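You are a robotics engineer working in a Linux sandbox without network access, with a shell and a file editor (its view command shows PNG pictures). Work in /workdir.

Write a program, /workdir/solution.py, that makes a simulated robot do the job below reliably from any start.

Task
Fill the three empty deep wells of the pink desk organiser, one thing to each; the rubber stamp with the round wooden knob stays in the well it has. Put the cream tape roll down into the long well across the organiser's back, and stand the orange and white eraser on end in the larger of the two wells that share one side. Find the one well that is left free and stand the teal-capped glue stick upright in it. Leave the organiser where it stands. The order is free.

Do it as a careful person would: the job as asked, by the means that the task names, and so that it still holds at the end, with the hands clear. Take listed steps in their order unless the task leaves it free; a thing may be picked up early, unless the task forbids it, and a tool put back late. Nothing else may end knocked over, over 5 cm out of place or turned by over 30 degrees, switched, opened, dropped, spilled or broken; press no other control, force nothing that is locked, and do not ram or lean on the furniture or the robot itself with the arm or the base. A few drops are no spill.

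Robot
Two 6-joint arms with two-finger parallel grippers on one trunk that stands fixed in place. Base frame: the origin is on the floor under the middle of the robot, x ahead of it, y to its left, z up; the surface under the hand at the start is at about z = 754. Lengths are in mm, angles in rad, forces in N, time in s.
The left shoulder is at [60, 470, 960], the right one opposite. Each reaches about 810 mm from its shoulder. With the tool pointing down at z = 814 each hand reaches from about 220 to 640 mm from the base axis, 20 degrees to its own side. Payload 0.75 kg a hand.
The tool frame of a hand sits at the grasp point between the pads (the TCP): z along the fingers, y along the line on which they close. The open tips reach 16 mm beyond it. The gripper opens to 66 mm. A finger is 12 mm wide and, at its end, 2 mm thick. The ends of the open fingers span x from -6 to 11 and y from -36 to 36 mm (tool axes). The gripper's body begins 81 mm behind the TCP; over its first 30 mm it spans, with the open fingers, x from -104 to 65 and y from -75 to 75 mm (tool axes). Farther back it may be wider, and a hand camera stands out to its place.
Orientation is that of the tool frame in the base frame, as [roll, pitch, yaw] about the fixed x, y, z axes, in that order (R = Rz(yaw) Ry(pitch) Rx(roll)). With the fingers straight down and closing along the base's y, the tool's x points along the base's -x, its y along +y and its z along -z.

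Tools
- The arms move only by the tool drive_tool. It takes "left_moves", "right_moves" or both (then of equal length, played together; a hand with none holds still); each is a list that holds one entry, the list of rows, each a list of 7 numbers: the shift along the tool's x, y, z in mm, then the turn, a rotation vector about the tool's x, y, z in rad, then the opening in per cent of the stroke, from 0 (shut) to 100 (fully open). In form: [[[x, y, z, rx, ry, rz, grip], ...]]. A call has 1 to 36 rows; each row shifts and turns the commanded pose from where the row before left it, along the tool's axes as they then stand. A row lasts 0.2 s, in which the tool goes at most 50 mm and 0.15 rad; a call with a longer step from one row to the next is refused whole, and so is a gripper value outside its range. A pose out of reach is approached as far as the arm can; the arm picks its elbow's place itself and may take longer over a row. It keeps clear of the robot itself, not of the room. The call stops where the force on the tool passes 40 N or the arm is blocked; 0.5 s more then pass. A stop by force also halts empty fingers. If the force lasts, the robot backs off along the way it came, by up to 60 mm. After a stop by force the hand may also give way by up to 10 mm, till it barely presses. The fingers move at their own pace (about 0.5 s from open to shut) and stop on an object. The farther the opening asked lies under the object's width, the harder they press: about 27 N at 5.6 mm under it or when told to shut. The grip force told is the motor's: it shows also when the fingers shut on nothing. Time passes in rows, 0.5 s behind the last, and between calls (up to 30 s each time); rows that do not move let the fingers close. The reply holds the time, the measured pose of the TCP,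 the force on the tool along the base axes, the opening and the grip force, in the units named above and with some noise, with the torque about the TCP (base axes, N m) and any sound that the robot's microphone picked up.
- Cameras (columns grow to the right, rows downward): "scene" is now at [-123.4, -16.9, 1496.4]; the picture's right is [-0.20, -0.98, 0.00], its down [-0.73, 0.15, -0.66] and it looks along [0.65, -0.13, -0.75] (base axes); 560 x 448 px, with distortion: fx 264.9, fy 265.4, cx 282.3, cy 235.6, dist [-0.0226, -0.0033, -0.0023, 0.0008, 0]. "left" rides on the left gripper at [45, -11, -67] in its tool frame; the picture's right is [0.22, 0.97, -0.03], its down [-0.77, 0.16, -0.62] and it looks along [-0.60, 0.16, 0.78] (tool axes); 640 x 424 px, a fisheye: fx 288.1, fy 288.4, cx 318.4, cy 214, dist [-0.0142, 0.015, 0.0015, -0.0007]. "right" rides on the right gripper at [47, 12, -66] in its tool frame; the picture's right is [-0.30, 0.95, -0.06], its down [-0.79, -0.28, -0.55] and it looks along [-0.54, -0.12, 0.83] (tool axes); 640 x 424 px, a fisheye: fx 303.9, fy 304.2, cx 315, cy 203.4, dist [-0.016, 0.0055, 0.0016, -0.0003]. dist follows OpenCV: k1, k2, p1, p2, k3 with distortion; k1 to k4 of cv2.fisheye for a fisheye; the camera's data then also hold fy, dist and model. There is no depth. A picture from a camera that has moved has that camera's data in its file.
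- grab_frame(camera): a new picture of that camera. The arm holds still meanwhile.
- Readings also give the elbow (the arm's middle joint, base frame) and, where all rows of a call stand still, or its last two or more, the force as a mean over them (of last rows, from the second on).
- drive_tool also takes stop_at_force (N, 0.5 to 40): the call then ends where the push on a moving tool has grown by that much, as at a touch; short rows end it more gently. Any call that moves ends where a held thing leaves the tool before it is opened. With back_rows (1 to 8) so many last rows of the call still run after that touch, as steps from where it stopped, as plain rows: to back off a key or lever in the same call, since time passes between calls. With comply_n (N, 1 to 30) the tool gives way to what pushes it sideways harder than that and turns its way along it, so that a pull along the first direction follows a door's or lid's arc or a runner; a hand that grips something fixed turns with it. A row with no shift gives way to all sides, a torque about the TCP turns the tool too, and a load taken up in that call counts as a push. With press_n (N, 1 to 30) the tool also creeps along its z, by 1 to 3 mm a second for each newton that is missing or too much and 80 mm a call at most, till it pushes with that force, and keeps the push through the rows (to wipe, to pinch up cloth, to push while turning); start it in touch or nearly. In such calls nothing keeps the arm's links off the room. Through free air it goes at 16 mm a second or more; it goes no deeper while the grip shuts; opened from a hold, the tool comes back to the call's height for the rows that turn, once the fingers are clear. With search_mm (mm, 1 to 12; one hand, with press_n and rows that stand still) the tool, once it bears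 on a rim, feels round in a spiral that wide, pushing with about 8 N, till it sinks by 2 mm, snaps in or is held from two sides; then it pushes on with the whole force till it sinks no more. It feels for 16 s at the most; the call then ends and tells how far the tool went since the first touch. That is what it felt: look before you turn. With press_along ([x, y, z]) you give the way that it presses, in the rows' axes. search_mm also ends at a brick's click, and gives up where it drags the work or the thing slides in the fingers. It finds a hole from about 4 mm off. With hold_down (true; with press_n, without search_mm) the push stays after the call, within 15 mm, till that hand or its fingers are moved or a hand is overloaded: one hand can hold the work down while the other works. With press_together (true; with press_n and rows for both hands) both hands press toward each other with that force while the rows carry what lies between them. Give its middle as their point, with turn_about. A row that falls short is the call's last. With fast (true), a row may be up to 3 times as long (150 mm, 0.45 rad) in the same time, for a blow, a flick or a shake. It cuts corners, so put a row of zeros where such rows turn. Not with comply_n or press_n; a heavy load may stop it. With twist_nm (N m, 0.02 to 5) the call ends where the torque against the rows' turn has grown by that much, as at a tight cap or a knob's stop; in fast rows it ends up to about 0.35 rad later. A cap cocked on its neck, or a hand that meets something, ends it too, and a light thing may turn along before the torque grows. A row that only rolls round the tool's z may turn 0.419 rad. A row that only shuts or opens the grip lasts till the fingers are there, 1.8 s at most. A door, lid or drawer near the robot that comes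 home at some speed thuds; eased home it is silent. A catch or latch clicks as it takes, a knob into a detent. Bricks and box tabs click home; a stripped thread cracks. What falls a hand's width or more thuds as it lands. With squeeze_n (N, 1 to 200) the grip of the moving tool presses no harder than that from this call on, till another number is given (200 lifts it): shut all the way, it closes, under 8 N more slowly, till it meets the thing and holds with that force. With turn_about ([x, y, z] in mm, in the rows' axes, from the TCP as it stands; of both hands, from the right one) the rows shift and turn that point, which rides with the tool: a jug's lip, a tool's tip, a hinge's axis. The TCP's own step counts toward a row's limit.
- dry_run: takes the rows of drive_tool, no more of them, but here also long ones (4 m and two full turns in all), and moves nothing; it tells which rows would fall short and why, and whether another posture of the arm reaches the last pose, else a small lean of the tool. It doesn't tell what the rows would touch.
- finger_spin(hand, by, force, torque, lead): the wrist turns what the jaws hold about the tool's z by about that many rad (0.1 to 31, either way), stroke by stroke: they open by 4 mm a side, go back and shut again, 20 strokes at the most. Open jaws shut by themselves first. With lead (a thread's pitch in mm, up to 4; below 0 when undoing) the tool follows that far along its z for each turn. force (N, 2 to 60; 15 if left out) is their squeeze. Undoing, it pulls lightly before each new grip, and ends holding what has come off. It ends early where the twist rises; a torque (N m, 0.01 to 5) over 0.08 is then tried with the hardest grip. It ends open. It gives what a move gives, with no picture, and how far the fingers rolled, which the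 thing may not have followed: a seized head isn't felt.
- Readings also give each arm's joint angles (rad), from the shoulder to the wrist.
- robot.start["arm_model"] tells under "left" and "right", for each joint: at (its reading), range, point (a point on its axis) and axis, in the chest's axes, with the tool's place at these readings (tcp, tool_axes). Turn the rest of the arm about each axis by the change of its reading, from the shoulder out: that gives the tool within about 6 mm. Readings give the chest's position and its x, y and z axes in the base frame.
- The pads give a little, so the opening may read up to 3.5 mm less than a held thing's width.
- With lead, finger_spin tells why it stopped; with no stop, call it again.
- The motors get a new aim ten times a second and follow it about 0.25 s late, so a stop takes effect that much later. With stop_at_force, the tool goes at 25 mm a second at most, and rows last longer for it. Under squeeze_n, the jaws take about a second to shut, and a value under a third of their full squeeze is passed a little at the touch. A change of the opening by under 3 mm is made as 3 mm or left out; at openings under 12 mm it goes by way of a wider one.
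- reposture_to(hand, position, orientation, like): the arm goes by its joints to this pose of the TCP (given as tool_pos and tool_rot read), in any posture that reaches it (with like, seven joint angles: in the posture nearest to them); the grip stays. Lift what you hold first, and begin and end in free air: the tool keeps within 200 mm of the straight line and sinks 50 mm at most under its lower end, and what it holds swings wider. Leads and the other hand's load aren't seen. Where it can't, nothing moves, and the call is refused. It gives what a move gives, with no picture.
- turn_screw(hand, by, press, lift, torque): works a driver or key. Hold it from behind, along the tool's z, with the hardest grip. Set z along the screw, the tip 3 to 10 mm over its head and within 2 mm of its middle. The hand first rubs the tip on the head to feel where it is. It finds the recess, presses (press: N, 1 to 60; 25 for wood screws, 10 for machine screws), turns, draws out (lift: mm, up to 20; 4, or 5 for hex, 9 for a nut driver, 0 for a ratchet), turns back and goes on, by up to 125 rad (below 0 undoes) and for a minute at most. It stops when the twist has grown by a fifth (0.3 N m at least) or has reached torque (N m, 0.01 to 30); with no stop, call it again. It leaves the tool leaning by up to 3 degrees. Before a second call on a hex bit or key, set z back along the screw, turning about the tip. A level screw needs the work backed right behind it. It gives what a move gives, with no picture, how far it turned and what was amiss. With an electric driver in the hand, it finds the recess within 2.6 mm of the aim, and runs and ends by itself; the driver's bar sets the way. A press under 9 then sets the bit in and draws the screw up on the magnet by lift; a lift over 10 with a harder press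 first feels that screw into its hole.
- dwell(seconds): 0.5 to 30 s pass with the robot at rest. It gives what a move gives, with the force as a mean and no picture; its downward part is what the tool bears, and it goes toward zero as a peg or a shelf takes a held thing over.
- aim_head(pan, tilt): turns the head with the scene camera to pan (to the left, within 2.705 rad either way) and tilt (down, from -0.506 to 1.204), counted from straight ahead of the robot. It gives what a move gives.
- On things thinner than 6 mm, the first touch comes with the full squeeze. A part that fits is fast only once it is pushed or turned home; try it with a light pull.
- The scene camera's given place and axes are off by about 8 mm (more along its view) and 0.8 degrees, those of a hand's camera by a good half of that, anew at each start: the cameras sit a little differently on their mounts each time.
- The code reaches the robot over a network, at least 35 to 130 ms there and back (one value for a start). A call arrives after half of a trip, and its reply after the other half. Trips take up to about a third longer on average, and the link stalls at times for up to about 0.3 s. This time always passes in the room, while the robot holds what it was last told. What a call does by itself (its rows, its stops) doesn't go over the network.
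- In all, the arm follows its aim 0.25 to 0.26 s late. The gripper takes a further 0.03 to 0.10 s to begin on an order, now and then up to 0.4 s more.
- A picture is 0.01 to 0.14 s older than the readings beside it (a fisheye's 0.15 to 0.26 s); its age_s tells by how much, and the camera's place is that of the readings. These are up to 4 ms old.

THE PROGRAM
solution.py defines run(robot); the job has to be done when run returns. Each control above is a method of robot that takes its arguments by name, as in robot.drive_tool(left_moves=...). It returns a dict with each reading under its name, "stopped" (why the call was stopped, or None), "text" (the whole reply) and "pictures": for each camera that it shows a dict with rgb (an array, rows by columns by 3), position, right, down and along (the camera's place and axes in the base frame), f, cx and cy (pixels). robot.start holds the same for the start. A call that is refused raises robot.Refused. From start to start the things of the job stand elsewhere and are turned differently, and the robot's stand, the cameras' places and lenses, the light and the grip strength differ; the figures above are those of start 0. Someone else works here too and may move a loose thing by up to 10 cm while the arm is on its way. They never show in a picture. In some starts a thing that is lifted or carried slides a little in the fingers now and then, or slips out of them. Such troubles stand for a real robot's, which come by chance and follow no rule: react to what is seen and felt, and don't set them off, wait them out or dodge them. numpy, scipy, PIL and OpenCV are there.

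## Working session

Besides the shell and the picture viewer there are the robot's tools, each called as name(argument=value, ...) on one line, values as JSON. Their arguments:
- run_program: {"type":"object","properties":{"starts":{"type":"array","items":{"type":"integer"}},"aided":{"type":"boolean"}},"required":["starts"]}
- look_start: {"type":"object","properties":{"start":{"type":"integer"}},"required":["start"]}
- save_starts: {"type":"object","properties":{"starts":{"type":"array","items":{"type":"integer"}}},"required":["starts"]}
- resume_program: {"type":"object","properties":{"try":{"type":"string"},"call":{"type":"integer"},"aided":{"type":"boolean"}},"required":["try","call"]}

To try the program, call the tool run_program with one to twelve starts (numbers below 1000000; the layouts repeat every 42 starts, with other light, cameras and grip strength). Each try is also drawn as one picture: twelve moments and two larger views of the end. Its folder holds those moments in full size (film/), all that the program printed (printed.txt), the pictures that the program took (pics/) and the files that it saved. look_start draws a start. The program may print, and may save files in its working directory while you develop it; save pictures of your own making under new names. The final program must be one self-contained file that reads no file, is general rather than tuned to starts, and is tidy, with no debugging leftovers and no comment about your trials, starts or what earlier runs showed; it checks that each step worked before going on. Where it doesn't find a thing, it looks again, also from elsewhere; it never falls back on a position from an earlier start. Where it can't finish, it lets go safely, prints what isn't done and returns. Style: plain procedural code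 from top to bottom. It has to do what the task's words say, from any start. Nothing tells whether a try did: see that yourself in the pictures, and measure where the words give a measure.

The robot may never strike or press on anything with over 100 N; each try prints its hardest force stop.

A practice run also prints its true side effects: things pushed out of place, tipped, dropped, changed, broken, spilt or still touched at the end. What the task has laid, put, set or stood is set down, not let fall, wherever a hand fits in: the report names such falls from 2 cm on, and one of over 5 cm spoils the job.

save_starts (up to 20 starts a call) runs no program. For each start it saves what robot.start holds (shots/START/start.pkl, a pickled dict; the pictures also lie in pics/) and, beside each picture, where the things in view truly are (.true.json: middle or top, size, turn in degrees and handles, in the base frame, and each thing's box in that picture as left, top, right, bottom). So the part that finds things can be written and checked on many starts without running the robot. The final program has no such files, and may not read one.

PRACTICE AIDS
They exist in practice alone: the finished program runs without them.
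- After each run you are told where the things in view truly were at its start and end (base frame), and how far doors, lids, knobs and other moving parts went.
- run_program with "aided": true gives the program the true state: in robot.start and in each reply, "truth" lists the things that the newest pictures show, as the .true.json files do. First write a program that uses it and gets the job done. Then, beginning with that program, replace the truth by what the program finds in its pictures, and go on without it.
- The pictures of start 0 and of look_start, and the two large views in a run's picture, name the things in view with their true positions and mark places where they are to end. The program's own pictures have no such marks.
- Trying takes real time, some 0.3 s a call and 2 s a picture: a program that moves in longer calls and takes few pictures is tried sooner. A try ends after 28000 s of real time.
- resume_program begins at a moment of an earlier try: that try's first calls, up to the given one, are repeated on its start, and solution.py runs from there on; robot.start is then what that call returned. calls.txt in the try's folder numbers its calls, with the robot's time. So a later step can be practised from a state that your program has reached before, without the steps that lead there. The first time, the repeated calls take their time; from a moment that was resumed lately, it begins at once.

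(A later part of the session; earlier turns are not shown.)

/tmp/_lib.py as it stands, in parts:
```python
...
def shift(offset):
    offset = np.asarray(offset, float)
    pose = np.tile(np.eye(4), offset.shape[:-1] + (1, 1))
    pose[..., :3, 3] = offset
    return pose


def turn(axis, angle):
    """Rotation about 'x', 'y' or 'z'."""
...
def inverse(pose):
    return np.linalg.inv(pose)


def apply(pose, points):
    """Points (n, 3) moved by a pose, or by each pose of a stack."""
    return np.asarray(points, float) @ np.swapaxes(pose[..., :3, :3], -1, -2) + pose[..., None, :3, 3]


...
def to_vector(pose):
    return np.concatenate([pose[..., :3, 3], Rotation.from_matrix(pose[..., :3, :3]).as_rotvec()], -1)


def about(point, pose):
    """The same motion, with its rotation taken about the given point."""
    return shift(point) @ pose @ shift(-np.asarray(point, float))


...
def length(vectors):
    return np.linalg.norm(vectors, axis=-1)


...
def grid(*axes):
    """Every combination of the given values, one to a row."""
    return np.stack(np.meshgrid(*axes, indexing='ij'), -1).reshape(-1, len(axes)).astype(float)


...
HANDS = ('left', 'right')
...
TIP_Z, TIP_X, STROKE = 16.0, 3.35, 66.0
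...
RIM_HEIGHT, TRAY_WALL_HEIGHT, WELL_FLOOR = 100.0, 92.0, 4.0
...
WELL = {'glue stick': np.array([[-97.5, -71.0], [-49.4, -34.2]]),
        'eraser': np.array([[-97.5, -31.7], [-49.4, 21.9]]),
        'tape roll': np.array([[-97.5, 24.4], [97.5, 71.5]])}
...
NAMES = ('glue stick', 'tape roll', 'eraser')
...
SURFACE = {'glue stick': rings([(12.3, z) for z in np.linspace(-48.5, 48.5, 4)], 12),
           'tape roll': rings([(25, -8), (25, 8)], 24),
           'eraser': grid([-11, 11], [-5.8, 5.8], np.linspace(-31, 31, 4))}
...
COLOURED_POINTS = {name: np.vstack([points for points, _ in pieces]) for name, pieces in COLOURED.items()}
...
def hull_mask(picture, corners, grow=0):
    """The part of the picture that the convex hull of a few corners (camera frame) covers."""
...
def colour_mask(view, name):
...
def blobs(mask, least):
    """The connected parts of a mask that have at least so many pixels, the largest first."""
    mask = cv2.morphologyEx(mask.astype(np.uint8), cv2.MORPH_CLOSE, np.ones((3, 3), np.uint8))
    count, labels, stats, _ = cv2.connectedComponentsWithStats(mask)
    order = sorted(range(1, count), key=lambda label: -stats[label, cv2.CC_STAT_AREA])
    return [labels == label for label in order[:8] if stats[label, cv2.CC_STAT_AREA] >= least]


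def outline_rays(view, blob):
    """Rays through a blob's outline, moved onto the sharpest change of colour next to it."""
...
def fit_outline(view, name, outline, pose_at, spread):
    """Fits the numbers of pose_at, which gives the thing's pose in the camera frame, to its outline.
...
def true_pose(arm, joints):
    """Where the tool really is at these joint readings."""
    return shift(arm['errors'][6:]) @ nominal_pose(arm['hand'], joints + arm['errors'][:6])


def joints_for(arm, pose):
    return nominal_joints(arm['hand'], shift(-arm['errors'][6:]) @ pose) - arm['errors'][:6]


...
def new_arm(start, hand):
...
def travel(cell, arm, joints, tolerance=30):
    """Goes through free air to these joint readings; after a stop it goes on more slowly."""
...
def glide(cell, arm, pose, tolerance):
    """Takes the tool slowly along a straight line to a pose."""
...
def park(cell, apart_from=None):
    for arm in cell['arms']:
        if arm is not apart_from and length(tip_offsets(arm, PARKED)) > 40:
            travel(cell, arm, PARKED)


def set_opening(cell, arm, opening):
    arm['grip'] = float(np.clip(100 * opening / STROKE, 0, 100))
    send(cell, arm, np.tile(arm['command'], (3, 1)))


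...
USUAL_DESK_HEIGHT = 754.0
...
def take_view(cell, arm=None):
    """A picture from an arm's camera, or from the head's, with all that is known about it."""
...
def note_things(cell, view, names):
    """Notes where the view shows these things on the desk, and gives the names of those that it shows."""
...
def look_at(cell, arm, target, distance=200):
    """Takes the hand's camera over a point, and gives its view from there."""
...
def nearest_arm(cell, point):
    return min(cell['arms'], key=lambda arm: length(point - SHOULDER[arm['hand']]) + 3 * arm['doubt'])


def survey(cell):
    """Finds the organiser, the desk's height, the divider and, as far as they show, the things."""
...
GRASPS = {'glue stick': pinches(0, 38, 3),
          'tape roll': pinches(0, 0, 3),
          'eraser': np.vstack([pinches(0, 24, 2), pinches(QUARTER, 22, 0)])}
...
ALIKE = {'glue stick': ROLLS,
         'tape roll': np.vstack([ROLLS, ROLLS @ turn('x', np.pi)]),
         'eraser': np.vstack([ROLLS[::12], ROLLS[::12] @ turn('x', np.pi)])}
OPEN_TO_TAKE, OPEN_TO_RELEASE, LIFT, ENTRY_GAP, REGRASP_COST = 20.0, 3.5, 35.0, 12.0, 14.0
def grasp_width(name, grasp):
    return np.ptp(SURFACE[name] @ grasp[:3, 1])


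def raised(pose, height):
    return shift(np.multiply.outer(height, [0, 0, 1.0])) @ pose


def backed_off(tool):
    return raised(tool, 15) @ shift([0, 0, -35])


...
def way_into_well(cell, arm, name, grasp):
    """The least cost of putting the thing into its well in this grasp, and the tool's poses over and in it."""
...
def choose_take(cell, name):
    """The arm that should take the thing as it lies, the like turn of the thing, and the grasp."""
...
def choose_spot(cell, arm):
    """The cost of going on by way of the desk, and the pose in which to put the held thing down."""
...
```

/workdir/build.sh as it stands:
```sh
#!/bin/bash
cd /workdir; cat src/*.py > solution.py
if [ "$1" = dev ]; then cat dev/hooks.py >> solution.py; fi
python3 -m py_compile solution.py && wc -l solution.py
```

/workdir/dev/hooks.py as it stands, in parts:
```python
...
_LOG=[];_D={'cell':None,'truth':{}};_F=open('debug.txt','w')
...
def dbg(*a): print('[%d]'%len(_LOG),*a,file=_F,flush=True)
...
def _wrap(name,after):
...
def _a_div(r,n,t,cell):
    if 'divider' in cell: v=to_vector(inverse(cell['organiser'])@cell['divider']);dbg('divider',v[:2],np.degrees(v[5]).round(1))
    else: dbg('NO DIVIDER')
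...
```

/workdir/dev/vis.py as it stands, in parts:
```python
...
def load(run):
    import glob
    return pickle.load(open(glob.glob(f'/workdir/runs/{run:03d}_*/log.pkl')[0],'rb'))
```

```bash
cd /workdir && cat src/g_plan.py src/z_run.py dev/hooks.py
```

```text
# ------------------------------------------------------------------ choosing how to take and put

def pinches(roll, height, bite):
    """Tool poses, at every pitch, whose fingertips reach by the bite past a point on a thing's axis."""
    return (shift([0, 0, height]) @ turn('z', roll) @ turn('y', np.radians(np.arange(90, 271, 5)))
            @ shift([-TIP_X, 0, bite - TIP_Z]))


# The tool's poses in each thing's frame, and the turns that leave the thing's shape as it is.
GRASPS = {'glue stick': pinches(0, 38, 3),
          'tape roll': pinches(0, 0, 3),
          'eraser': np.vstack([pinches(0, 24, 2), pinches(QUARTER, 22, 0)])}
ROLLS = turn('z', np.arange(24) * np.pi / 12)
ALIKE = {'glue stick': ROLLS,
         'tape roll': np.vstack([ROLLS, ROLLS @ turn('x', np.pi)]),
         'eraser': np.vstack([ROLLS[::12], ROLLS[::12] @ turn('x', np.pi)])}
OPEN_TO_TAKE, OPEN_TO_RELEASE, LIFT, ENTRY_GAP, REGRASP_COST = 20.0, 3.5, 35.0, 12.0, 14.0


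def grasp_width(name, grasp):
    return np.ptp(SURFACE[name] @ grasp[:3, 1])


def raised(pose, height):
    return shift(np.multiply.outer(height, [0, 0, 1.0])) @ pose


def backed_off(tool):
    return raised(tool, 15) @ shift([0, 0, -35])


def crowding(gaps):
    return np.where(gaps > 4, 0.03 * np.maximum(25 - gaps, 0) ** 2, np.inf)


def desk_costs(cell, arm, name, poses, grasps):
    """The cost of having the thing in each grasp at each pose on the desk, by pose, like turn and grasp."""
    tools = poses[:, None, None] @ ALIKE[name][:, None] @ grasps
    costs = np.full(tools.shape[:3], np.inf)
    good = (np.abs(tools[..., 2, 1]) < 0.14) & (tools[..., 2, 2] < -0.45)
    joints = joints_for(arm, np.stack([tools[good], backed_off(tools[good]), raised(tools[good], LIFT)], 1))
    over_desk = (tools[good][:, 2, :3] @ BODY.T).min(1) + tools[good][:, 2, 3] - cell['desk']
    cost = strain(joints).max(1) + crowding(1.5 * over_desk - 4) + 2 * (1 + tools[good][:, 2, 2])
    fingers = finger_points(min(grasp_width(name, grasps[-1]) + OPEN_TO_TAKE, STROKE))
    near = np.isfinite(cost)
    cost[near] += crowding(arm_gap(arm, joints[near, :2], fingers, obstacles(cell, arm, name)).min(1))
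    costs[good] = cost
    return costs


def well_poses(name):
    """Poses (organiser's frame) in which the thing would stand on its well's floor, and their costs."""
    if name == 'tape roll':
        x, y, yaw, flip, lean, tilt = grid(np.linspace(-54, 54, 7), np.linspace(-12, 12, 7), [-0.3, -0.15, 0, 0.15, 0.3],
                                           [0, np.pi], [-0.4, -0.2, 0, 0.2, 0.4], np.radians(np.arange(54, 127, 12))).T
        turns = turn('y', lean) @ turn('z', yaw + flip + QUARTER) @ turn('y', tilt)
    else:
        x, y, yaw = grid(np.linspace(-8, 8, 5), np.linspace(-8, 8, 9), np.arange(36) * np.pi / 18).T
        turns = turn('z', yaw)
    poses = resting(name, shift(np.c_[x, y, 0 * x] + [*WELL[name].mean(0), 0]) @ turns, WELL_FLOOR)
    points = apply(poses, SURFACE[name])
    gaps = wall_gap(name, points[..., 0], points[..., 1]).min(1)
    costs = 1.5 * np.maximum(6.5 - gaps, 0) + (0.0 if name == 'tape roll' else 0.5) * np.hypot(x, y)
    return poses[gaps > 3], costs[gaps > 3]


def least_rise(name, points):
    """By how much each set of points (organiser's frame) has to rise to keep off the rims."""
    x, y, z = np.moveaxis(points.astype(np.float32), -1, 0)
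    rim = np.where((np.abs(x) < 43) & (y < 40), TRAY_WALL_HEIGHT, RIM_HEIGHT) + 1.5
    return np.maximum(((wall_gap(name, x, y) < 1.5) * (rim - z)).max(-1), 0)


def way_into_well(cell, arm, name, grasp):
    """The least cost of putting the thing into its well in this grasp, and the tool's poses over and in it."""
    poses, costs = well_poses(name)
    entries = cell['organiser'] @ raised(poses @ grasp, RIM_HEIGHT - WELL_FLOOR + ENTRY_GAP)
    good = entries[:, 2, 2] < -0.64
    costs[good] += strain(joints_for(arm, entries[good]))
    good &= np.isfinite(costs)
    if not good.any():
        return np.inf, None, None
    tools, entries, costs = poses[good] @ grasp, entries[good], costs[good]
    fingers = finger_points(grasp_width(name, grasp) + OPEN_TO_RELEASE, 3)
    drops = least_rise(name, apply(tools, np.vstack([fingers, BODY[BODY[:, 2] > -85] + [0, 0, 4]])))
    tools = cell['organiser'] @ raised(tools, drops)
    costs += np.interp(drops, [0, 15, 40, 46, 100], [0, 8 if name == 'tape roll' else 25, 75, 150, 1000])
    best = np.argsort(costs)[:300]
    joints = joints_for(arm, tools[best])
    around = obstacles({key: value for key, value in cell.items() if key != 'organiser'}, arm, name)
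    costs = costs[best] + strain(joints) + crowding(arm_gap(arm, joints, fingers[-12:], around))
    return costs.min(), entries[best[costs.argmin()]], tools[best[costs.argmin()]]


def free_spots(cell, name):
    """Poses on plain, free desk at which the thing could be put down to take it another way."""
    plain = cv2.erode((cell['map'] > 0.45).astype(np.uint8), np.ones((37, 37), np.uint8))
    places = grid(np.arange(-160, 321, 40), np.arange(-320, 1, 40), [0])
    cells = np.searchsorted(MAP_AXIS, places[:, :2])
    places = apply(cell['organiser'], places[plain[cells[:, 0], cells[:, 1]] > 0])
    room = gap_to(obstacles({**cell, 'arms': []}, None, name), places[:, None])
    places = np.vstack([places[room > 55][::1 + (room > 55).sum() // 45], cell['things'][name][:3, 3]])
    rests = RESTS[name][:3] if name != 'glue stick' else RESTS[name][:1]
    turns = np.vstack([turn('z', np.arange(12 if rest[2, 2] < 0.5 or name == 'eraser' else 1) * np.pi / 12) @ rest
                       for rest in rests])
    return resting(name, (shift(places)[:, None] @ turns).reshape(-1, 4, 4), cell['desk'])


def costs_to_go(cell, name):
    """What it costs to finish from each grasp of each arm, and from each free spot, with regrasps if need be."""
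    if name not in cell['well costs']:
        cell['well costs'][name] = np.array([[way_into_well(cell, arm, name, grasp)[0] for grasp in GRASPS[name]]
                                             for arm in cell['arms']])
    spots, from_grasp = free_spots(cell, name), cell['well costs'][name]
    handling = np.stack([desk_costs(cell, arm, name, spots, GRASPS[name]).min(1) + arm['doubt'] / 10
                         for arm in cell['arms']], 1)
    for _ in range(2):
        from_spot = (handling + from_grasp).min((1, 2)) + REGRASP_COST
        from_grasp = np.minimum(from_grasp, (handling + from_spot[:, None, None]).min(0, initial=np.inf))
    return from_grasp, spots, from_spot


def choose_take(cell, name):
    """The arm that should take the thing as it lies, the like turn of the thing, and the grasp."""
    costs = np.array([desk_costs(cell, arm, name, cell['things'][name][None], GRASPS[name])[0] + arm['doubt'] / 10
                      for arm in cell['arms']]) + costs_to_go(cell, name)[0][:, None]
    if not np.isfinite(costs.min()):
        raise RuntimeError('no hand can bring the %s to its well' % name)
    arm, like, grasp = np.unravel_index(costs.argmin(), costs.shape)
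    return cell['arms'][arm], ALIKE[name][like], GRASPS[name][grasp]


def choose_spot(cell, arm):
    """The cost of going on by way of the desk, and the pose in which to put the held thing down."""
    name = arm['holds']
    _, spots, from_spot = costs_to_go(cell, name)
    costs = desk_costs(cell, arm, name, spots, inverse(arm['held at'])[None])[..., 0] + from_spot[:, None]
    spot, like = np.unravel_index(costs.argmin(), costs.shape)
    return costs.min(), spots[spot] @ ALIKE[name][like]


def run(robot):
    cell = {'robot': robot, 'arms': [new_arm(robot.start, hand) for hand in HANDS], 'desk': USUAL_DESK_HEIGHT,
            'things': {}, 'chance': np.random.default_rng(0)}
    survey(cell)
    for name in NAMES:
        if name in cell['things']:
            point = cell['things'][name][:3, 3]
            arm = nearest_arm(cell, point)
            view = look_at(cell, arm, point)
            note_things(cell, view, [name])
            P = true_pose(arm, arm['joints'])
            for dz in (-15, -25, 0):
                glide(cell, arm, shift([0, 0, dz]) @ P, 0.8)
    for arm in cell['arms']:
        travel(cell, arm, PARKED)


# ---- development hooks
import pickle as _pk, time as _time, traceback as _tb
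_LOG=[];_D={'cell':None,'truth':{}};_F=open('debug.txt','w')
np.set_printoptions(suppress=True,linewidth=220,precision=1)
def dbg(*a): print('[%d]'%len(_LOG),*a,file=_F,flush=True)
class _Rob:
    def __init__(s,r): s.r=r;s.start=r.start;s.Refused=r.Refused
    def __getattr__(s,n):
        def f(**k):
            rep=getattr(s.r,n)(**k);_LOG.append((n,k,rep))
            for t in rep.get('truth') or []: _D['truth'][t['name']]=t
            if rep.get('stopped'): dbg('STOPPED',rep['text'][:400])
            return rep
        return f
def _wrap(name,after):
    g=globals()
    if name not in g: return
    f=g[name]
    def w(*a,**k):
        n=len(_LOG);t=_time.process_time();r=f(*a,**k)
        try: after(r,len(_LOG)-n,_time.process_time()-t,*a,**k)
        except Exception: dbg('hook',_tb.format_exc())
        return r
    g[name]=w
def _snap(cell): return _pk.loads(_pk.dumps({k:v for k,v in cell.items() if k!='robot'}))
_CELLS=[]
def _rel(name):
    T=_D['truth'];o=T['desk organiser'];cell=_D['cell']
    return (cell['things'][name][:3,3]-cell['organiser'][:3,3])-(np.array(T[name]['centre'])-o['centre']+[0,0,50])
def _a_glide(r,n,t,cell,arm,pose,tol,speed=0):
    e=to_vector(inverse(pose)@true_pose(arm,arm['joints']));dbg('glide',arm['hand'],'calls',n,'err',pose[:3,:3]@e[:3],e[3:]*1000,'F',_LOG[-1][2].get(arm['hand']+'_force'),'z %.1f'%(pose[2,3]-cell['desk']))
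_wrap('glide',_a_glide)
def _a_note(r,n,t,cell,view,names):
    for name in names:
        if name not in r: dbg('not seen',name);continue
        P=cell['things'][name]
        dbg('seen',name,P[:3,3],'up',P[2,:3],'yaw %.0f'%np.degrees(np.arctan2(P[1,0],P[0,0])),'vs truth',_rel(name) if name in _D['truth'] and 'desk organiser' in _D['truth'] else '','%.1fs'%t)
_wrap('note_things',_a_note)
def _a_cal(r,n,t,cell,arm):
    E=np.array([to_vector(inverse(true_pose(arm,j))@cell['organiser']@inverse(arm['mount']@s)) for j,s in arm['sightings']])
    dbg('calibrated',arm['hand'],'calls',n,'res mm',length(E[:,:3]),'mrad',length(E[:,3:])*1000,'err',arm['errors']*([1000]*6+[1]*3),'mount',(arm['mount']-arm['given mount'])[:3,3],'%.1fs'%t)
_wrap('calibrate',_a_cal)
def _a_div(r,n,t,cell):
    if 'divider' in cell: v=to_vector(inverse(cell['organiser'])@cell['divider']);dbg('divider',v[:2],np.degrees(v[5]).round(1))
    else: dbg('NO DIVIDER')
_wrap('note_divider',_a_div)
def _a_view(r,n,t,cell,arm=None):
    _D['cell']=cell;c=_snap({k:v for k,v in cell.items() if k!='map'});_CELLS.append((len(_LOG),c))
_wrap('take_view',_a_view)
_wrap('free_path',lambda r,n,t,*a:dbg('path','NONE' if r is None else '','%.1fs'%t) if t>1.5 or r is None else 0)
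_run=run
def run(robot):
    try: _run(_Rob(robot))
    except Exception: dbg(_tb.format_exc());print(_tb.format_exc()[-600:])
    dbg('cpu',_time.process_time())
    _pk.dump({'log':_LOG,'cells':_CELLS,'cell':_snap(_D['cell']),'start':robot.start},open('log.pkl','wb'))
```

```bash
cd /workdir && cat dev/lib.py dev/plan.py dev/fake.py dev/tr.py; cat shots/0/*.true.json | head -c 3000; ls shots/0 shots/0/*
```

```text
import glob,pickle,sys,time
_src=''.join(open(f).read() for f in sorted(glob.glob('/workdir/src/[a-y]_*.py')))
open('/tmp/_lib.py','w').write(_src);exec(compile(_src,'/tmp/_lib.py','exec'))
np.set_printoptions(suppress=True,linewidth=200)
from tr import truth,start,starts,org_pose
from mont import mont
from vis import draw
def getlog(run,s=None):
    f=glob.glob(f'/workdir/runs/{run:03d}_start{"*" if s is None else s}/log.pkl')[0]
    return pickle.load(open(f,'rb'))
class Replay:
    def __init__(s,rep): s.rep=rep
    def __getattr__(s,n): return lambda **k:s.rep
def getview(D,n,cell=None):
    """view of call n (1-based)"""
    c=cell or dict([c for k,c in D['cells'] if k==n][0]);name,k,rep=D['log'][n-1];c['robot']=Replay(rep)
    arm=None if k['camera']=='scene' else c['arms'][HANDS.index(k['camera'])]
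    if arm and cell: arm['opening']=[c for k,c in D['cells'] if k==n][0]['arms'][HANDS.index(arm['hand'])]['opening']
    return c,arm,take_view(c,arm)
def pic(D,n): return D['log'][n-1][2]['pictures'][D['log'][n-1][1]['camera']]
def pics(D): return [k for k,c in D['cells']]
from lib import *
DIV=pickle.load(open('div.pkl','rb'))
def mkcell(s):
    d=start(s);O=org_pose(s);T=truth(s)
    cell={'desk':O[2,3],'things':{},'organiser':O,'arms':[new_arm(d,h) for h in HANDS],'divider':DIV[s][0],'map':DIV[s][1],'well costs':{}}
    for a in cell['arms']: a['joints']=PARKED;a['doubt']=0
    for n in NAMES: cell['things'][n]=resting(n,shift(T[n]['centre'])@turn('z',(np.radians(T[n]['yaw'])+QUARTER)*(n=='eraser'))@RESTS[n][0],O[2,3])
    return cell
lean=lambda T:int(round(np.degrees(np.arccos(np.clip(-T[2,2],-1,1)))*(1 if T[2,0]>0 else -1)))
def one(s):
    cell=mkcell(s);out=f'{s:2d}';t0=time.time()
    for n in NAMES:
        out+=f' | {n[0].upper()}'
        try:
          for k in range(4):
            arm,like,g=choose_take(cell,n);tool=cell['things'][n]@like@g
            gap=arm_gap(arm,joints_for(arm,tool),finger_points(min(66,grasp_width(n,g)+20)),obstacles(cell,arm,n))
            out+=f" {arm['hand'][0]}{lean(tool)}"+(f'(gap{gap:.0f})' if gap<20 else '')
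            arm['holds']=n;arm['held at']=inverse(like@g)
            c,e,t=way_into_well(cell,arm,n,g);c2,spot=choose_spot(cell,arm);arm['holds']=None
            if c<=c2:
                P=t@inverse(g);q=joints_for(arm,t);gap=arm_gap(arm,q,finger_points(30),[apply(cell['divider'],DIVIDER)])
                out+=f">W{lean(t)} drop {apply(P,SURFACE[n])[:,2].min()-cell['desk']-4:.0f} c{c:.0f} q{joints_for(arm,e)[2]:.2f}"+(f'(gap{gap:.0f})' if gap<20 else '');break
            out+=f">D{lean(spot@like@g)}";cell['things'][n]=spot
        except RuntimeError as e: out+=' FAIL'
        del cell['things'][n]
    return out+f'  {time.time()-t0:.0f}s'
if __name__=='__main__':
    from multiprocessing import Pool
    for r in Pool(2).imap(one,[int(a) for a in sys.argv[1:]] or range(42)): print(r,flush=True)
"""kinematic fake robot (pictures = start pictures) to catch plain errors"""
import sys,pickle,os;sys.path.insert(0,'/workdir');os.chdir('/tmp')
import solution as S, numpy as np
class R:
    start=pickle.load(open(f'/workdir/shots/{sys.argv[1]}/start.pkl','rb'))
    class Refused(Exception): pass
    def __init__(s): s.rep=dict(s.start);s.P={h:S.read_pose(s.start,h) for h in S.HANDS}
    def drive_tool(s,**k):
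        for h in S.HANDS:
            for row in k.get(h+'_moves',[[]])[0]:
                assert np.linalg.norm(row[:3])<=50 and np.linalg.norm(row[3:6])<=.15,row
                s.P[h]=s.P[h]@S.from_vector(row[:6]);s.rep[h+'_grip_width']=row[6]*.66
            s.rep[h+'_tool_pos']=s.P[h][:3,3];s.rep[h+'_tool_rot']=S.Rotation.from_matrix(s.P[h][:3,:3]).as_euler('xyz')
        return dict(s.rep)
    def __getattr__(s,n): return lambda **k:s.rep
S.run(R())
import json,pickle,numpy as np,os,glob
def starts(): return sorted(int(s) for s in os.listdir('/workdir/shots'))
def truth(s):
    T={}
    for c in ('scene','left','right'):
        for t in json.load(open(f'/workdir/shots/{s}/pics/000_{c}.true.json'))['things']:
            T.setdefault(t['name'],t)
    return T
def start(s): return pickle.load(open(f'/workdir/shots/{s}/start.pkl','rb'))
if __name__=='__main__':
    names={}
    rel={}
    for s in starts():
        T=truth(s);d=start(s)
        for n,t in T.items(): names.setdefault(n,set()).add((tuple(t.get('size',[])),t.get('tilt')))
        if 'desk organiser' not in T: print(s,'no org',{n:t.get('centre') for n,t in T.items()}); continue
        o=T['desk organiser'];a=np.radians(o['yaw']);R=np.array([[np.cos(a),np.sin(a)],[-np.sin(a),np.cos(a)]])
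        f=lambda n:np.round(R@(np.array(T[n].get('centre',T[n].get('top'))[:2])-o['centre'][:2])).astype(int).tolist() if n in T else None
        for n in T:
            if 'well' in n or 'stamp' in n or 'tray' in n: rel.setdefault(n,[]).append(f(n)+[T[n].get('centre',T[n].get('top'))[2]-o['foot_top_z'][0]])
        g=lambda n:[int(x) for x in T[n]['centre'][:2]] if n in T else None
        print(s,g('desk organiser'),int(o['yaw']),int(o['foot_top_z'][0]),'T',g('tape roll'),f('tape roll'),'G',g('glue stick'),f('glue stick'),'E',g('eraser'),f('eraser'))
    print(names)
    for n in rel: print(n,np.mean(rel[n],0),np.std(rel[n],0),len(rel[n]))
def org_pose(s):
    from base import frame,rz
    T=truth(s);w=T['pink organiser small well'];R=rz(np.radians(w['yaw']))
    c=np.array(w['top'])-R@[-73.5,-52.4,4]
    if 'desk organiser' in T: c[:2]=T['desk organiser']['centre'][:2]
    return frame(R,c)
shots/0/start.pkl

shots/0:
pics
start.pkl

shots/0/pics:
000_left.json
000_left.png
000_left.true.json
000_right.json
000_right.png
000_right.true.json
000_scene.json
000_scene.png
000_scene.true.jsoncat: 'shots/0/*.true.json': No such file or directory
```

View /workdir/start0/pics/000_scene.png

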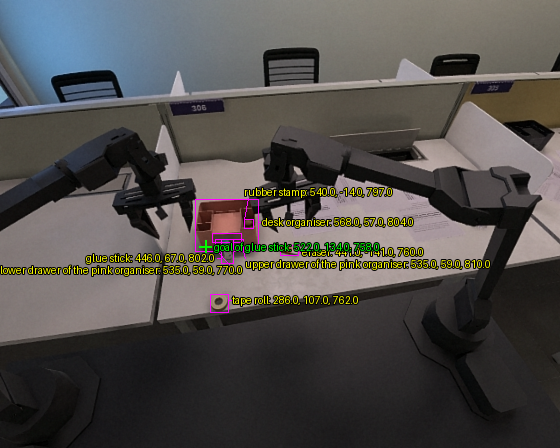

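```bash
cd /workdir && cat shots/0/pics/000_scene.true.json | python3 -c "
import json,sys
d=json.load(sys.stdin)
for k,v in d.items():
    if k=='things':
        for t in v: print(t)
    else: print(k,v)
"; ls runs; cat runs/009_*/printed.txt | head -30; cat dev/vis.py dev/mont.py
```

```text
time_s 0.0
{'name': 'tape roll', 'centre': [286.0, 107.0, 762.0], 'size': [50.0, 50.0, 16.0], 'yaw': 156.0, 'tilt': 0, 'foot_top_z': [754.0, 770.0], 'box': [210, 294, 228, 312]}
{'name': 'glue stick', 'centre': [446.0, 67.0, 802.0], 'size': [25.0, 24.0, 97.0], 'yaw': -37.0, 'tilt': 0, 'foot_top_z': [754.0, 851.0], 'box': [221, 239, 233, 263]}
{'name': 'pink organiser small well', 'top': [522.0, 134.0, 758.0], 'size': [45.0, 36.0], 'yaw': -95.0}
{'name': 'eraser', 'centre': [441.0, -141.0, 760.0], 'size': [62.0, 22.0, 12.0], 'yaw': -117.0, 'tilt': 0, 'foot_top_z': [754.0, 765.0], 'box': [280, 245, 298, 255]}
{'name': 'upper drawer of the pink organiser', 'centre': [535.0, 59.0, 810.0], 'handles': [[495.0, 63.0, 806.0]], 'moves': 'slides', 'axis': [-1.0, 0.09, 0.0], 'now': 0.0, 'shut_open': [0.0, 72.0], 'box': [212, 233, 241, 242]}
{'name': 'lower drawer of the pink organiser', 'centre': [535.0, 59.0, 770.0], 'handles': [[495.0, 63.0, 766.0]], 'moves': 'slides', 'axis': [-1.0, 0.09, 0.0], 'now': 0.0, 'shut_open': [0.0, 72.0], 'box': [215, 239, 243, 249]}
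{'name': 'desk organiser', 'centre': [568.0, 57.0, 804.0], 'size': [200.0, 148.0, 100.0], 'yaw': -95.0, 'tilt': 0, 'foot_top_z': [754.0, 854.0], 'box': [195, 199, 258, 251]}
{'name': 'rubber stamp', 'centre': [540.0, -14.0, 797.0], 'size': [62.0, 32.0, 78.0], 'yaw': -5.0, 'tilt': 0, 'foot_top_z': [758.0, 836.0], 'handles': [[540.0, -14.0, 819.0]], 'box': [244, 219, 253, 228]}
004_start1
005_start1
006_start1
007_start1
008_start26
008_start6
008_start8
009_start18
009_start22
009_start27
009_start3
(cell, arm, path, 1.0)
    ~~~~~~^^^^^^^^^^^^^^^^^^^^^^
  File "solution.py", line 726, in follow
    send(cell, arm, (arm['command'] + lead - lead[0])[[*range(1, count + 1), count]])
    ~~~~^^^^^^^^^^^^^^^^^^^^^^^^^^^^^^^^^^^^^^^^^^^^^^^^^^^^^^^^^^^^^^^^^^^^^^^^^^^^^
  File "solution.py", line 703, in send
    raise RuntimeError('the %s arm was stopped: %s' % (arm['hand'], reply['stopped']))
RuntimeError: the right arm was stopped: stopped in row 19 (right hand): the force on the tool passed its limit at 40 N (the readings are from after the stop); the commanded pose is now the measured one

 recent call last):
  File "solution.py", line 1072, in run
    try: _run(_Rob(robot))
         ~~~~^^^^^^^^^^^^^
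  File "solution.py", line 1006, in run
    survey(cell)
    ~~~~~~^^^^^^
  File "solution.py", line 988, in survey
    views = calibrate(cell, arm)
  File "solution.py", line 1039, in w
    n=len(_LOG);t=_time.process_time();r=f(*a,**k)
                                         ~^^^^^^^^
  File "solution.py", line 964, in calibrate
    raise RuntimeError('the %s hand gets no clear view of the organiser' % arm['hand'])
RuntimeError: the left hand gets no clear view of the organiser

Traceback (most recent call last):
  File "solution.py", line 1072, in run
    try: _run(_Rob(robot))
         ~~~~^^^^^^^^^^^^^
  File "solution.py", line 1006, in run
from base import *
from scipy.ndimage import map_coordinates, gaussian_filter
from scipy.optimize import least_squares
def cam_frame(p):
    U,_,V=np.linalg.svd(np.array([p['right'],p['down'],p['along']],float).T)
    return frame(U@V,p['position'])
def project(p,X):
    X=np.asarray(X,float);k=p['dist']
    if p['model']=='fisheye':
        r=np.maximum(np.hypot(X[...,0],X[...,1]),1e-9);t=np.arctan2(r,X[...,2]);t2=t*t
        s=t*(1+t2*(k[0]+t2*(k[1]+t2*(k[2]+t2*k[3]))))/r
        x,y=X[...,0]*s,X[...,1]*s
    else:
        a,b=X[...,0]/X[...,2],X[...,1]/X[...,2];r2=a*a+b*b
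        s=1+r2*(k[0]+r2*(k[1]+r2*k[4]))
        x=a*s+2*k[2]*a*b+k[3]*(r2+2*a*a);y=b*s+k[2]*(r2+2*b*b)+2*k[3]*a*b
    return np.stack([p['f']*x+p['cx'],p['fy']*y+p['cy']],-1)
def rays(p,uv):
    uv=np.asarray(uv,float);k=p['dist']
    x=(uv[...,0]-p['cx'])/p['f'];y=(uv[...,1]-p['cy'])/p['fy']
    if p['model']=='fisheye':
        d=np.maximum(np.hypot(x,y),1e-9);t=d
        for _ in range(12):
            t2=t*t;t=0.5*t+0.5*d/(1+t2*(k[0]+t2*(k[1]+t2*(k[2]+t2*k[3]))))
        return np.stack([x/d*np.sin(t),y/d*np.sin(t),np.cos(t)],-1)
    a,b=x,y
    for _ in range(12):
        r2=a*a+b*b;s=1+r2*(k[0]+r2*(k[1]+r2*k[4]))
        a,b=(x-2*k[2]*a*b-k[3]*(r2+2*a*a))/s,(y-k[2]*(r2+2*b*b)-2*k[3]*a*b)/s
    v=np.stack([a,b,np.ones_like(a)],-1);return v/np.linalg.norm(v,axis=-1,keepdims=True)
def twist(v): return frame(Rot.from_rotvec(v[3:6]).as_matrix(),v[:3])
def untwist(T): return np.r_[T[:3,3],Rot.from_matrix(T[:3,:3]).as_rotvec()]
def draw(p,sets,scale=2,crop=None,gain=1.0):
    im=cv2.resize(np.clip(p['rgb'][...,::-1]*gain,0,255).astype(np.uint8),None,fx=scale,fy=scale,interpolation=cv2.INTER_CUBIC)
    for uv,col in sets:
        for u,v in np.asarray(uv).reshape(-1,2):
            if abs(u)<5000 and abs(v)<5000: cv2.circle(im,(int(round((u+.5)*scale-.5)),int(round((v+.5)*scale-.5))),1 if scale>1 else 0,col,-1)
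    if crop: im=im[crop[1]*scale:crop[3]*scale,crop[0]*scale:crop[2]*scale]
    return im
def load(run):
    import glob
    return pickle.load(open(glob.glob(f'/workdir/runs/{run:03d}_*/log.pkl')[0],'rb'))
import cv2,numpy as np,sys
def mont(ims,cols,out,scale=1):
    h=max(i.shape[0] for i in ims);w=max(i.shape[1] for i in ims)
    rows=(len(ims)+cols-1)//cols
    M=np.zeros((rows*h,cols*w,3),np.uint8)
    for k,i in enumerate(ims):
        M[k//cols*h:k//cols*h+i.shape[0],k%cols*w:k%cols*w+i.shape[1]]=i
    if scale!=1: M=cv2.resize(M,None,fx=scale,fy=scale,interpolation=cv2.INTER_AREA if scale<1 else cv2.INTER_CUBIC)
    cv2.imwrite(out,M)
if __name__=='__main__':
    out=sys.argv[1];cols=int(sys.argv[2]);sc=float(sys.argv[3])
    mont([cv2.imread(f) for f in sys.argv[4:]],cols,out,sc)
```

```bash
cd /workdir && cat > src/h_handle.py <<'EOF'
# ------------------------------------------------------------------ taking and putting

def like_nearest(name, pose, wanted):
    """Of the poses that look like this one, that which is turned least from a wanted pose."""
    poses = pose @ ALIKE[name]
    return poses[length(to_vector(inverse(wanted) @ poses)[:, 3:]).argmin()]


def moved_by(name, pose, before):
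    """How far the thing's surface is from where it was before."""
    return length(apply(like_nearest(name, pose, before), SURFACE[name]) - apply(before, SURFACE[name])).max()


def search_for(cell, name):
    """Looks for a thing with the head, and then with the hands all round the organiser."""
    park(cell)
    if note_things(cell, take_view(cell), [name]):
        return
    for point in apply(cell['organiser'], grid([0, 200, -200], [-170, -300, 0, 170], [0])):
        if note_things(cell, look_at(cell, nearest_arm(cell, point), point, 300), [name]):
            return
    raise RuntimeError('the %s is nowhere in view' % name)


def see_again(cell, view, name):
    """Notes the thing's pose anew, and gives how far that is from the pose known so far."""
    before = cell['things'][name]
    if not note_things(cell, view, [name]):
        del cell['things'][name]
        return np.inf
    cell['things'][name] = like_nearest(name, cell['things'][name], before)
    return moved_by(name, cell['things'][name], before)


def reach_for(cell, name):
    """Brings the open fingers of the best hand round the thing, and gives that arm."""
    for _ in range(8):
        if name not in cell['things']:
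            search_for(cell, name)
        arm = choose_take(cell, name)[0]
        if see_again(cell, look_at(cell, arm, cell['things'][name][:3, 3]), name) > 40:
            continue
        arm, like, grasp = choose_take(cell, name)
        if arm['doubt']:
            continue
        park(cell, arm)
        grasp = like @ grasp
        set_opening(cell, arm, grasp_width(name, grasp) + OPEN_TO_TAKE)
        hover = backed_off(cell['things'][name] @ grasp)
        travel(cell, arm, joints_for(arm, hover), 2)
        if see_again(cell, take_view(cell, arm), name) > 7:
            continue
        glide(cell, arm, cell['things'][name] @ grasp @ shift([0, 0, -20]), 2)
        glide(cell, arm, cell['things'][name] @ grasp, 1)
        if see_again(cell, take_view(cell, arm), name) < 5:
            return arm
        glide(cell, arm, hover, 5)
    raise RuntimeError('the %s cannot be reached' % name)


def see_in_hand(arm, view):
    """Notes how the held thing has slid or swung between the fingers."""
    name, to_camera = arm['holds'], inverse(arm['mount'])
    expected = hull_mask(view['picture'], apply(to_camera @ arm['held at'], COLOURED_POINTS[name][::3]), 40)
    found = blobs(colour_mask({**view, 'organiser': ~view['hidden']}, name) & expected, 200)
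    if not found:
        return False
    pose, cost = fit_outline(view, name, outline_rays(view, found[0]), lambda n: to_camera @ shift([n[0], 0, n[1]])
                             @ about([TIP_X, 0, TIP_Z], turn('y', n[2])) @ arm['held at'], [3, 3, 0.05])
    arm['seen at'] = arm['mount'] @ pose, cost
    return True


def take(cell, name):
    """Picks the thing up, and gives the arm that holds it."""
    arm = reach_for(cell, name)
    tool = true_pose(arm, arm['joints'])
    held_at = inverse(tool) @ cell['things'][name]
    set_opening(cell, arm, 0)
    if abs(arm['opening'] + 1.5 - grasp_width(name, inverse(held_at))) > 4:
        raise RuntimeError('the fingers missed the %s' % name)
    held_at[1, 3] = 0
    arm['holds'], arm['held at'] = name, held_at
    see_in_hand(arm, take_view(cell, arm))
    glide(cell, arm, raised(tool, LIFT), 5)
    see_in_hand(arm, take_view(cell, arm))
    return arm


def let_go(cell, arm):
    width = grasp_width(arm['holds'], inverse(arm['held at']))
    arm['holds'] = None
    set_opening(cell, arm, width + OPEN_TO_RELEASE)
    return width


def put_on_desk(cell, arm, spot):
    name = arm['holds']
    del cell['things'][name]
    travel(cell, arm, joints_for(arm, raised(spot @ inverse(arm['held at']), LIFT)), 3)
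    see_in_hand(arm, take_view(cell, arm))
    tool = spot @ inverse(arm['held at'])
    glide(cell, arm, raised(tool, 6), 1)
    glide(cell, arm, tool, 1)
    width = let_go(cell, arm)
    cell['things'][name] = spot
    set_opening(cell, arm, width + OPEN_TO_TAKE)
    glide(cell, arm, backed_off(tool), 5)


def best_way_in(cell, arm):
    name, grasp = arm['holds'], inverse(arm['held at'])
    grasps = inverse(ALIKE[name]) @ grasp
    nearest = np.abs(grasps[:, None, :3] - GRASPS[name][:, :3]) @ [1, 1, 1, 0.02]
    return way_into_well(cell, arm, name, grasps[nearest.sum(2).min(1).argmin()])


def put_into_well(cell, arm):
    name = arm['holds']
    del cell['things'][name]
    _, entry, final = best_way_in(cell, arm)
    travel(cell, arm, joints_for(arm, entry), 1.5)
    view = take_view(cell, arm)
    see_in_hand(arm, view)
    glide(cell, arm, raised(final, 10), 1)
    glide(cell, arm, final, 1)
    take_view(cell, arm)
    let_go(cell, arm)
    take_view(cell, arm)
    glide(cell, arm, entry, 5)
    take_view(cell, arm)
    set_opening(cell, arm, STROKE)
    look_at(cell, arm, apply(cell['organiser'], [[*WELL[name].mean(0), RIM_HEIGHT]])[0], 150)


def put_away(cell, name):
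    for _ in range(4):
        arm = take(cell, name)
        cost, spot = choose_spot(cell, arm)
        if best_way_in(cell, arm)[0] <= cost + 5:
            return put_into_well(cell, arm)
        put_on_desk(cell, arm, spot)


EOF
cat > src/z_run.py <<'EOF'
def run(robot):
    cell = {'robot': robot, 'arms': [new_arm(robot.start, hand) for hand in HANDS], 'desk': USUAL_DESK_HEIGHT,
            'things': {}, 'well costs': {}, 'chance': np.random.default_rng(0)}
    survey(cell)
    for name in NAMES:
        put_away(cell, name)
    park(cell)
EOF
python3 - <<'EOF'
s=open('/workdir/dev/hooks.py').read()
s=s.replace("def _a_div(r,n,t,cell):","def _a_div(r,n,t,cell,views):")
s=s.replace("_run=run\n","""def _a_hand(r,n,t,arm,view):
    if 'seen at' in arm:
        P,c=arm.pop('seen at');v=to_vector(about([-TIP_X,0,-TIP_Z],P@inverse(arm['held at'])));dbg('in hand',v[[0,2]],'deg %.1f cost %.2f'%(np.degrees(v[4]),c),'open',arm['opening'])
    else: dbg('in hand: not seen')
_wrap('see_in_hand',_a_hand)
_lean=lambda T:int(round(np.degrees(np.arccos(np.clip(-T[2,2],-1,1)))*(1 if T[2,0]>0 else -1)))
_wrap('choose_take',lambda r,n,t,cell,name:dbg('plan take',name,r[0]['hand'],'lean',_lean(cell['things'][name]@r[1]@r[2]),'%.1fs'%t))
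def _a_way(r,n,t,cell,arm):
    if r[1] is None: return dbg('no way in')
    P=r[2]@arm['held at'];dbg('way in cost %.0f lean'%r[0],_lean(r[2]),'drop %.0f'%(apply(P,SURFACE[arm['holds']])[:,2].min()-cell['desk']-4),'at',(inverse(cell['organiser'])@P)[:3,3],'%.1fs'%t)
_wrap('best_way_in',_a_way)
_wrap('set_opening',lambda r,n,t,cell,arm,o:dbg('opening %.1f ->'%o,arm['opening'],_LOG[-1][2].get(arm['hand']+'_grasp_force'),[l for l in _LOG[-1][2]['text'].split('\\n') if 'sound' in l or 'heard' in l]))
_run=run
""")
open('/workdir/dev/hooks.py','w').write(s)
EOF
bash build.sh dev
```

```text
1399 solution.py
```

run_program(starts=[1,0], aided=true)

```text
start 1: the program ran to its end; ended at 521 s after 246 calls; force stops 0; side effects: none; picture: runs/010_start1/film.png
truly, at the start (base frame, mm): tape roll middle [352.0, 74.0, 764.0], turned 18.0 degrees; glue stick middle [320.0, 284.0, 804.0], turned 86.0 degrees; pink organiser small well top [441.0, 236.0, 760.0], turned -80.0 degrees; eraser middle [443.0, -49.0, 762.0], turned -91.0 degrees; upper drawer of the pink organiser middle [473.0, 167.0, 812.0], slid to 0.0 (shut 0.0, open 72.0); desk organiser middle [506.0, 173.0, 806.0], turned -80.0 degrees; lower drawer of the pink organiser middle [473.0, 167.0, 772.0], slid to 0.0 (shut 0.0, open 72.0); printed sheet middle [579.0, -648.0, 756.0], its own corners [[419.0, -562.0, 756.0], [444.0, -770.0, 756.0], [739.0, -734.0, 756.0], [714.0, -526.0, 756.0]], 100% lying open; rubber stamp middle [497.0, 97.0, 799.0], turned 10.0 degrees; printed sheet middle [739.0, -503.0, 756.0], its own corners [[579.0, -417.0, 756.0], [604.0, -625.0, 757.0], [899.0, -589.0, 763.0], [874.0, -381.0, 756.0]], 100% lying open
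truly, at the end (base frame, mm): tape roll middle [541.0, 217.0, 785.0], turned 99.0 degrees; glue stick middle [442.0, 236.0, 808.0], turned -169.0 degrees; pink organiser small well top [441.0, 237.0, 760.0], turned -80.0 degrees; eraser middle [488.0, 246.0, 791.0], turned 177.0 degrees; upper drawer of the pink organiser middle [472.0, 168.0, 812.0], slid to 0.0 (shut 0.0, open 72.0)
truly, parts that move: upper drawer of the pink organiser slides from 0 (shut) to 72 (open) mm: 0 at the start, 0 to 0 on the way, 0 at the end; lower drawer of the pink organiser slides from 0 (shut) to 72 (open) mm: 0 at the start, 0 to 0 on the way, 0 at the end

start 0: the program ran to its end; ended at 543 s after 282 calls; force stops 0; side effects: none; picture: runs/010_start0/film.png
truly, at the start (base frame, mm): tape roll middle [286.0, 107.0, 762.0], turned 156.0 degrees; glue stick middle [446.0, 67.0, 802.0], turned -37.0 degrees; pink organiser small well top [522.0, 134.0, 758.0], turned -95.0 degrees; eraser middle [441.0, -141.0, 760.0], turned -117.0 degrees; upper drawer of the pink organiser middle [535.0, 59.0, 810.0], slid to 0.0 (shut 0.0, open 72.0); lower drawer of the pink organiser middle [535.0, 59.0, 770.0], slid to 0.0 (shut 0.0, open 72.0); desk organiser middle [568.0, 57.0, 804.0], turned -95.0 degrees; rubber stamp middle [540.0, -14.0, 797.0], turned -5.0 degrees
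truly, at the end (base frame, mm): tape roll middle [344.0, 237.0, 779.0], turned -178.0 degrees; glue stick middle [523.0, 134.0, 806.0], turned -43.0 degrees; pink organiser small well top [522.0, 135.0, 758.0], turned -95.0 degrees; eraser middle [415.0, 148.0, 785.0], turned -60.0 degrees; upper drawer of the pink organiser middle [535.0, 60.0, 810.0], slid to 0.0 (shut 0.0, open 72.0); lower drawer of the pink organiser middle [535.0, 60.0, 770.0], slid to 0.0 (shut 0.0, open 72.0); desk organiser middle [568.0, 57.0, 804.0], turned -95.0 degrees; rubber stamp middle [540.0, -14.0, 797.0], turned -5.0 degrees
truly, parts that move: upper drawer of the pink organiser slides from 0 (shut) to 72 (open) mm: 0 at the start, 0 to 0 on the way, 0 at the end; lower drawer of the pink organiser slides from 0 (shut) to 72 (open) mm: 0 at the start, 0 to 0 on the way, 0 at the end
    ~~~~~~~~^^^^^^^^^^^^
  File "solution.py", line 1316, in put_away
    arm = take(cell, name)
  File "solution.py", line 1254, in take
    arm = reach_for(cell, name)
  File "solution.py", line 1218, in reach_for
    arm = choose_take(cell, name)[0]
          ~~~~~~~~~~~^^^^^^^^^^^^
  File "solution.py", line 1351, in w
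    n=len(_LOG);t=_time.process_time();r=f(*a,**k)
                                         ~^^^^^^^^
  File "solution.py", line 1165, in choose_take
    raise RuntimeError('no hand can bring the %s to its well' % name)
RuntimeError: no hand can bring the eraser to its well
```

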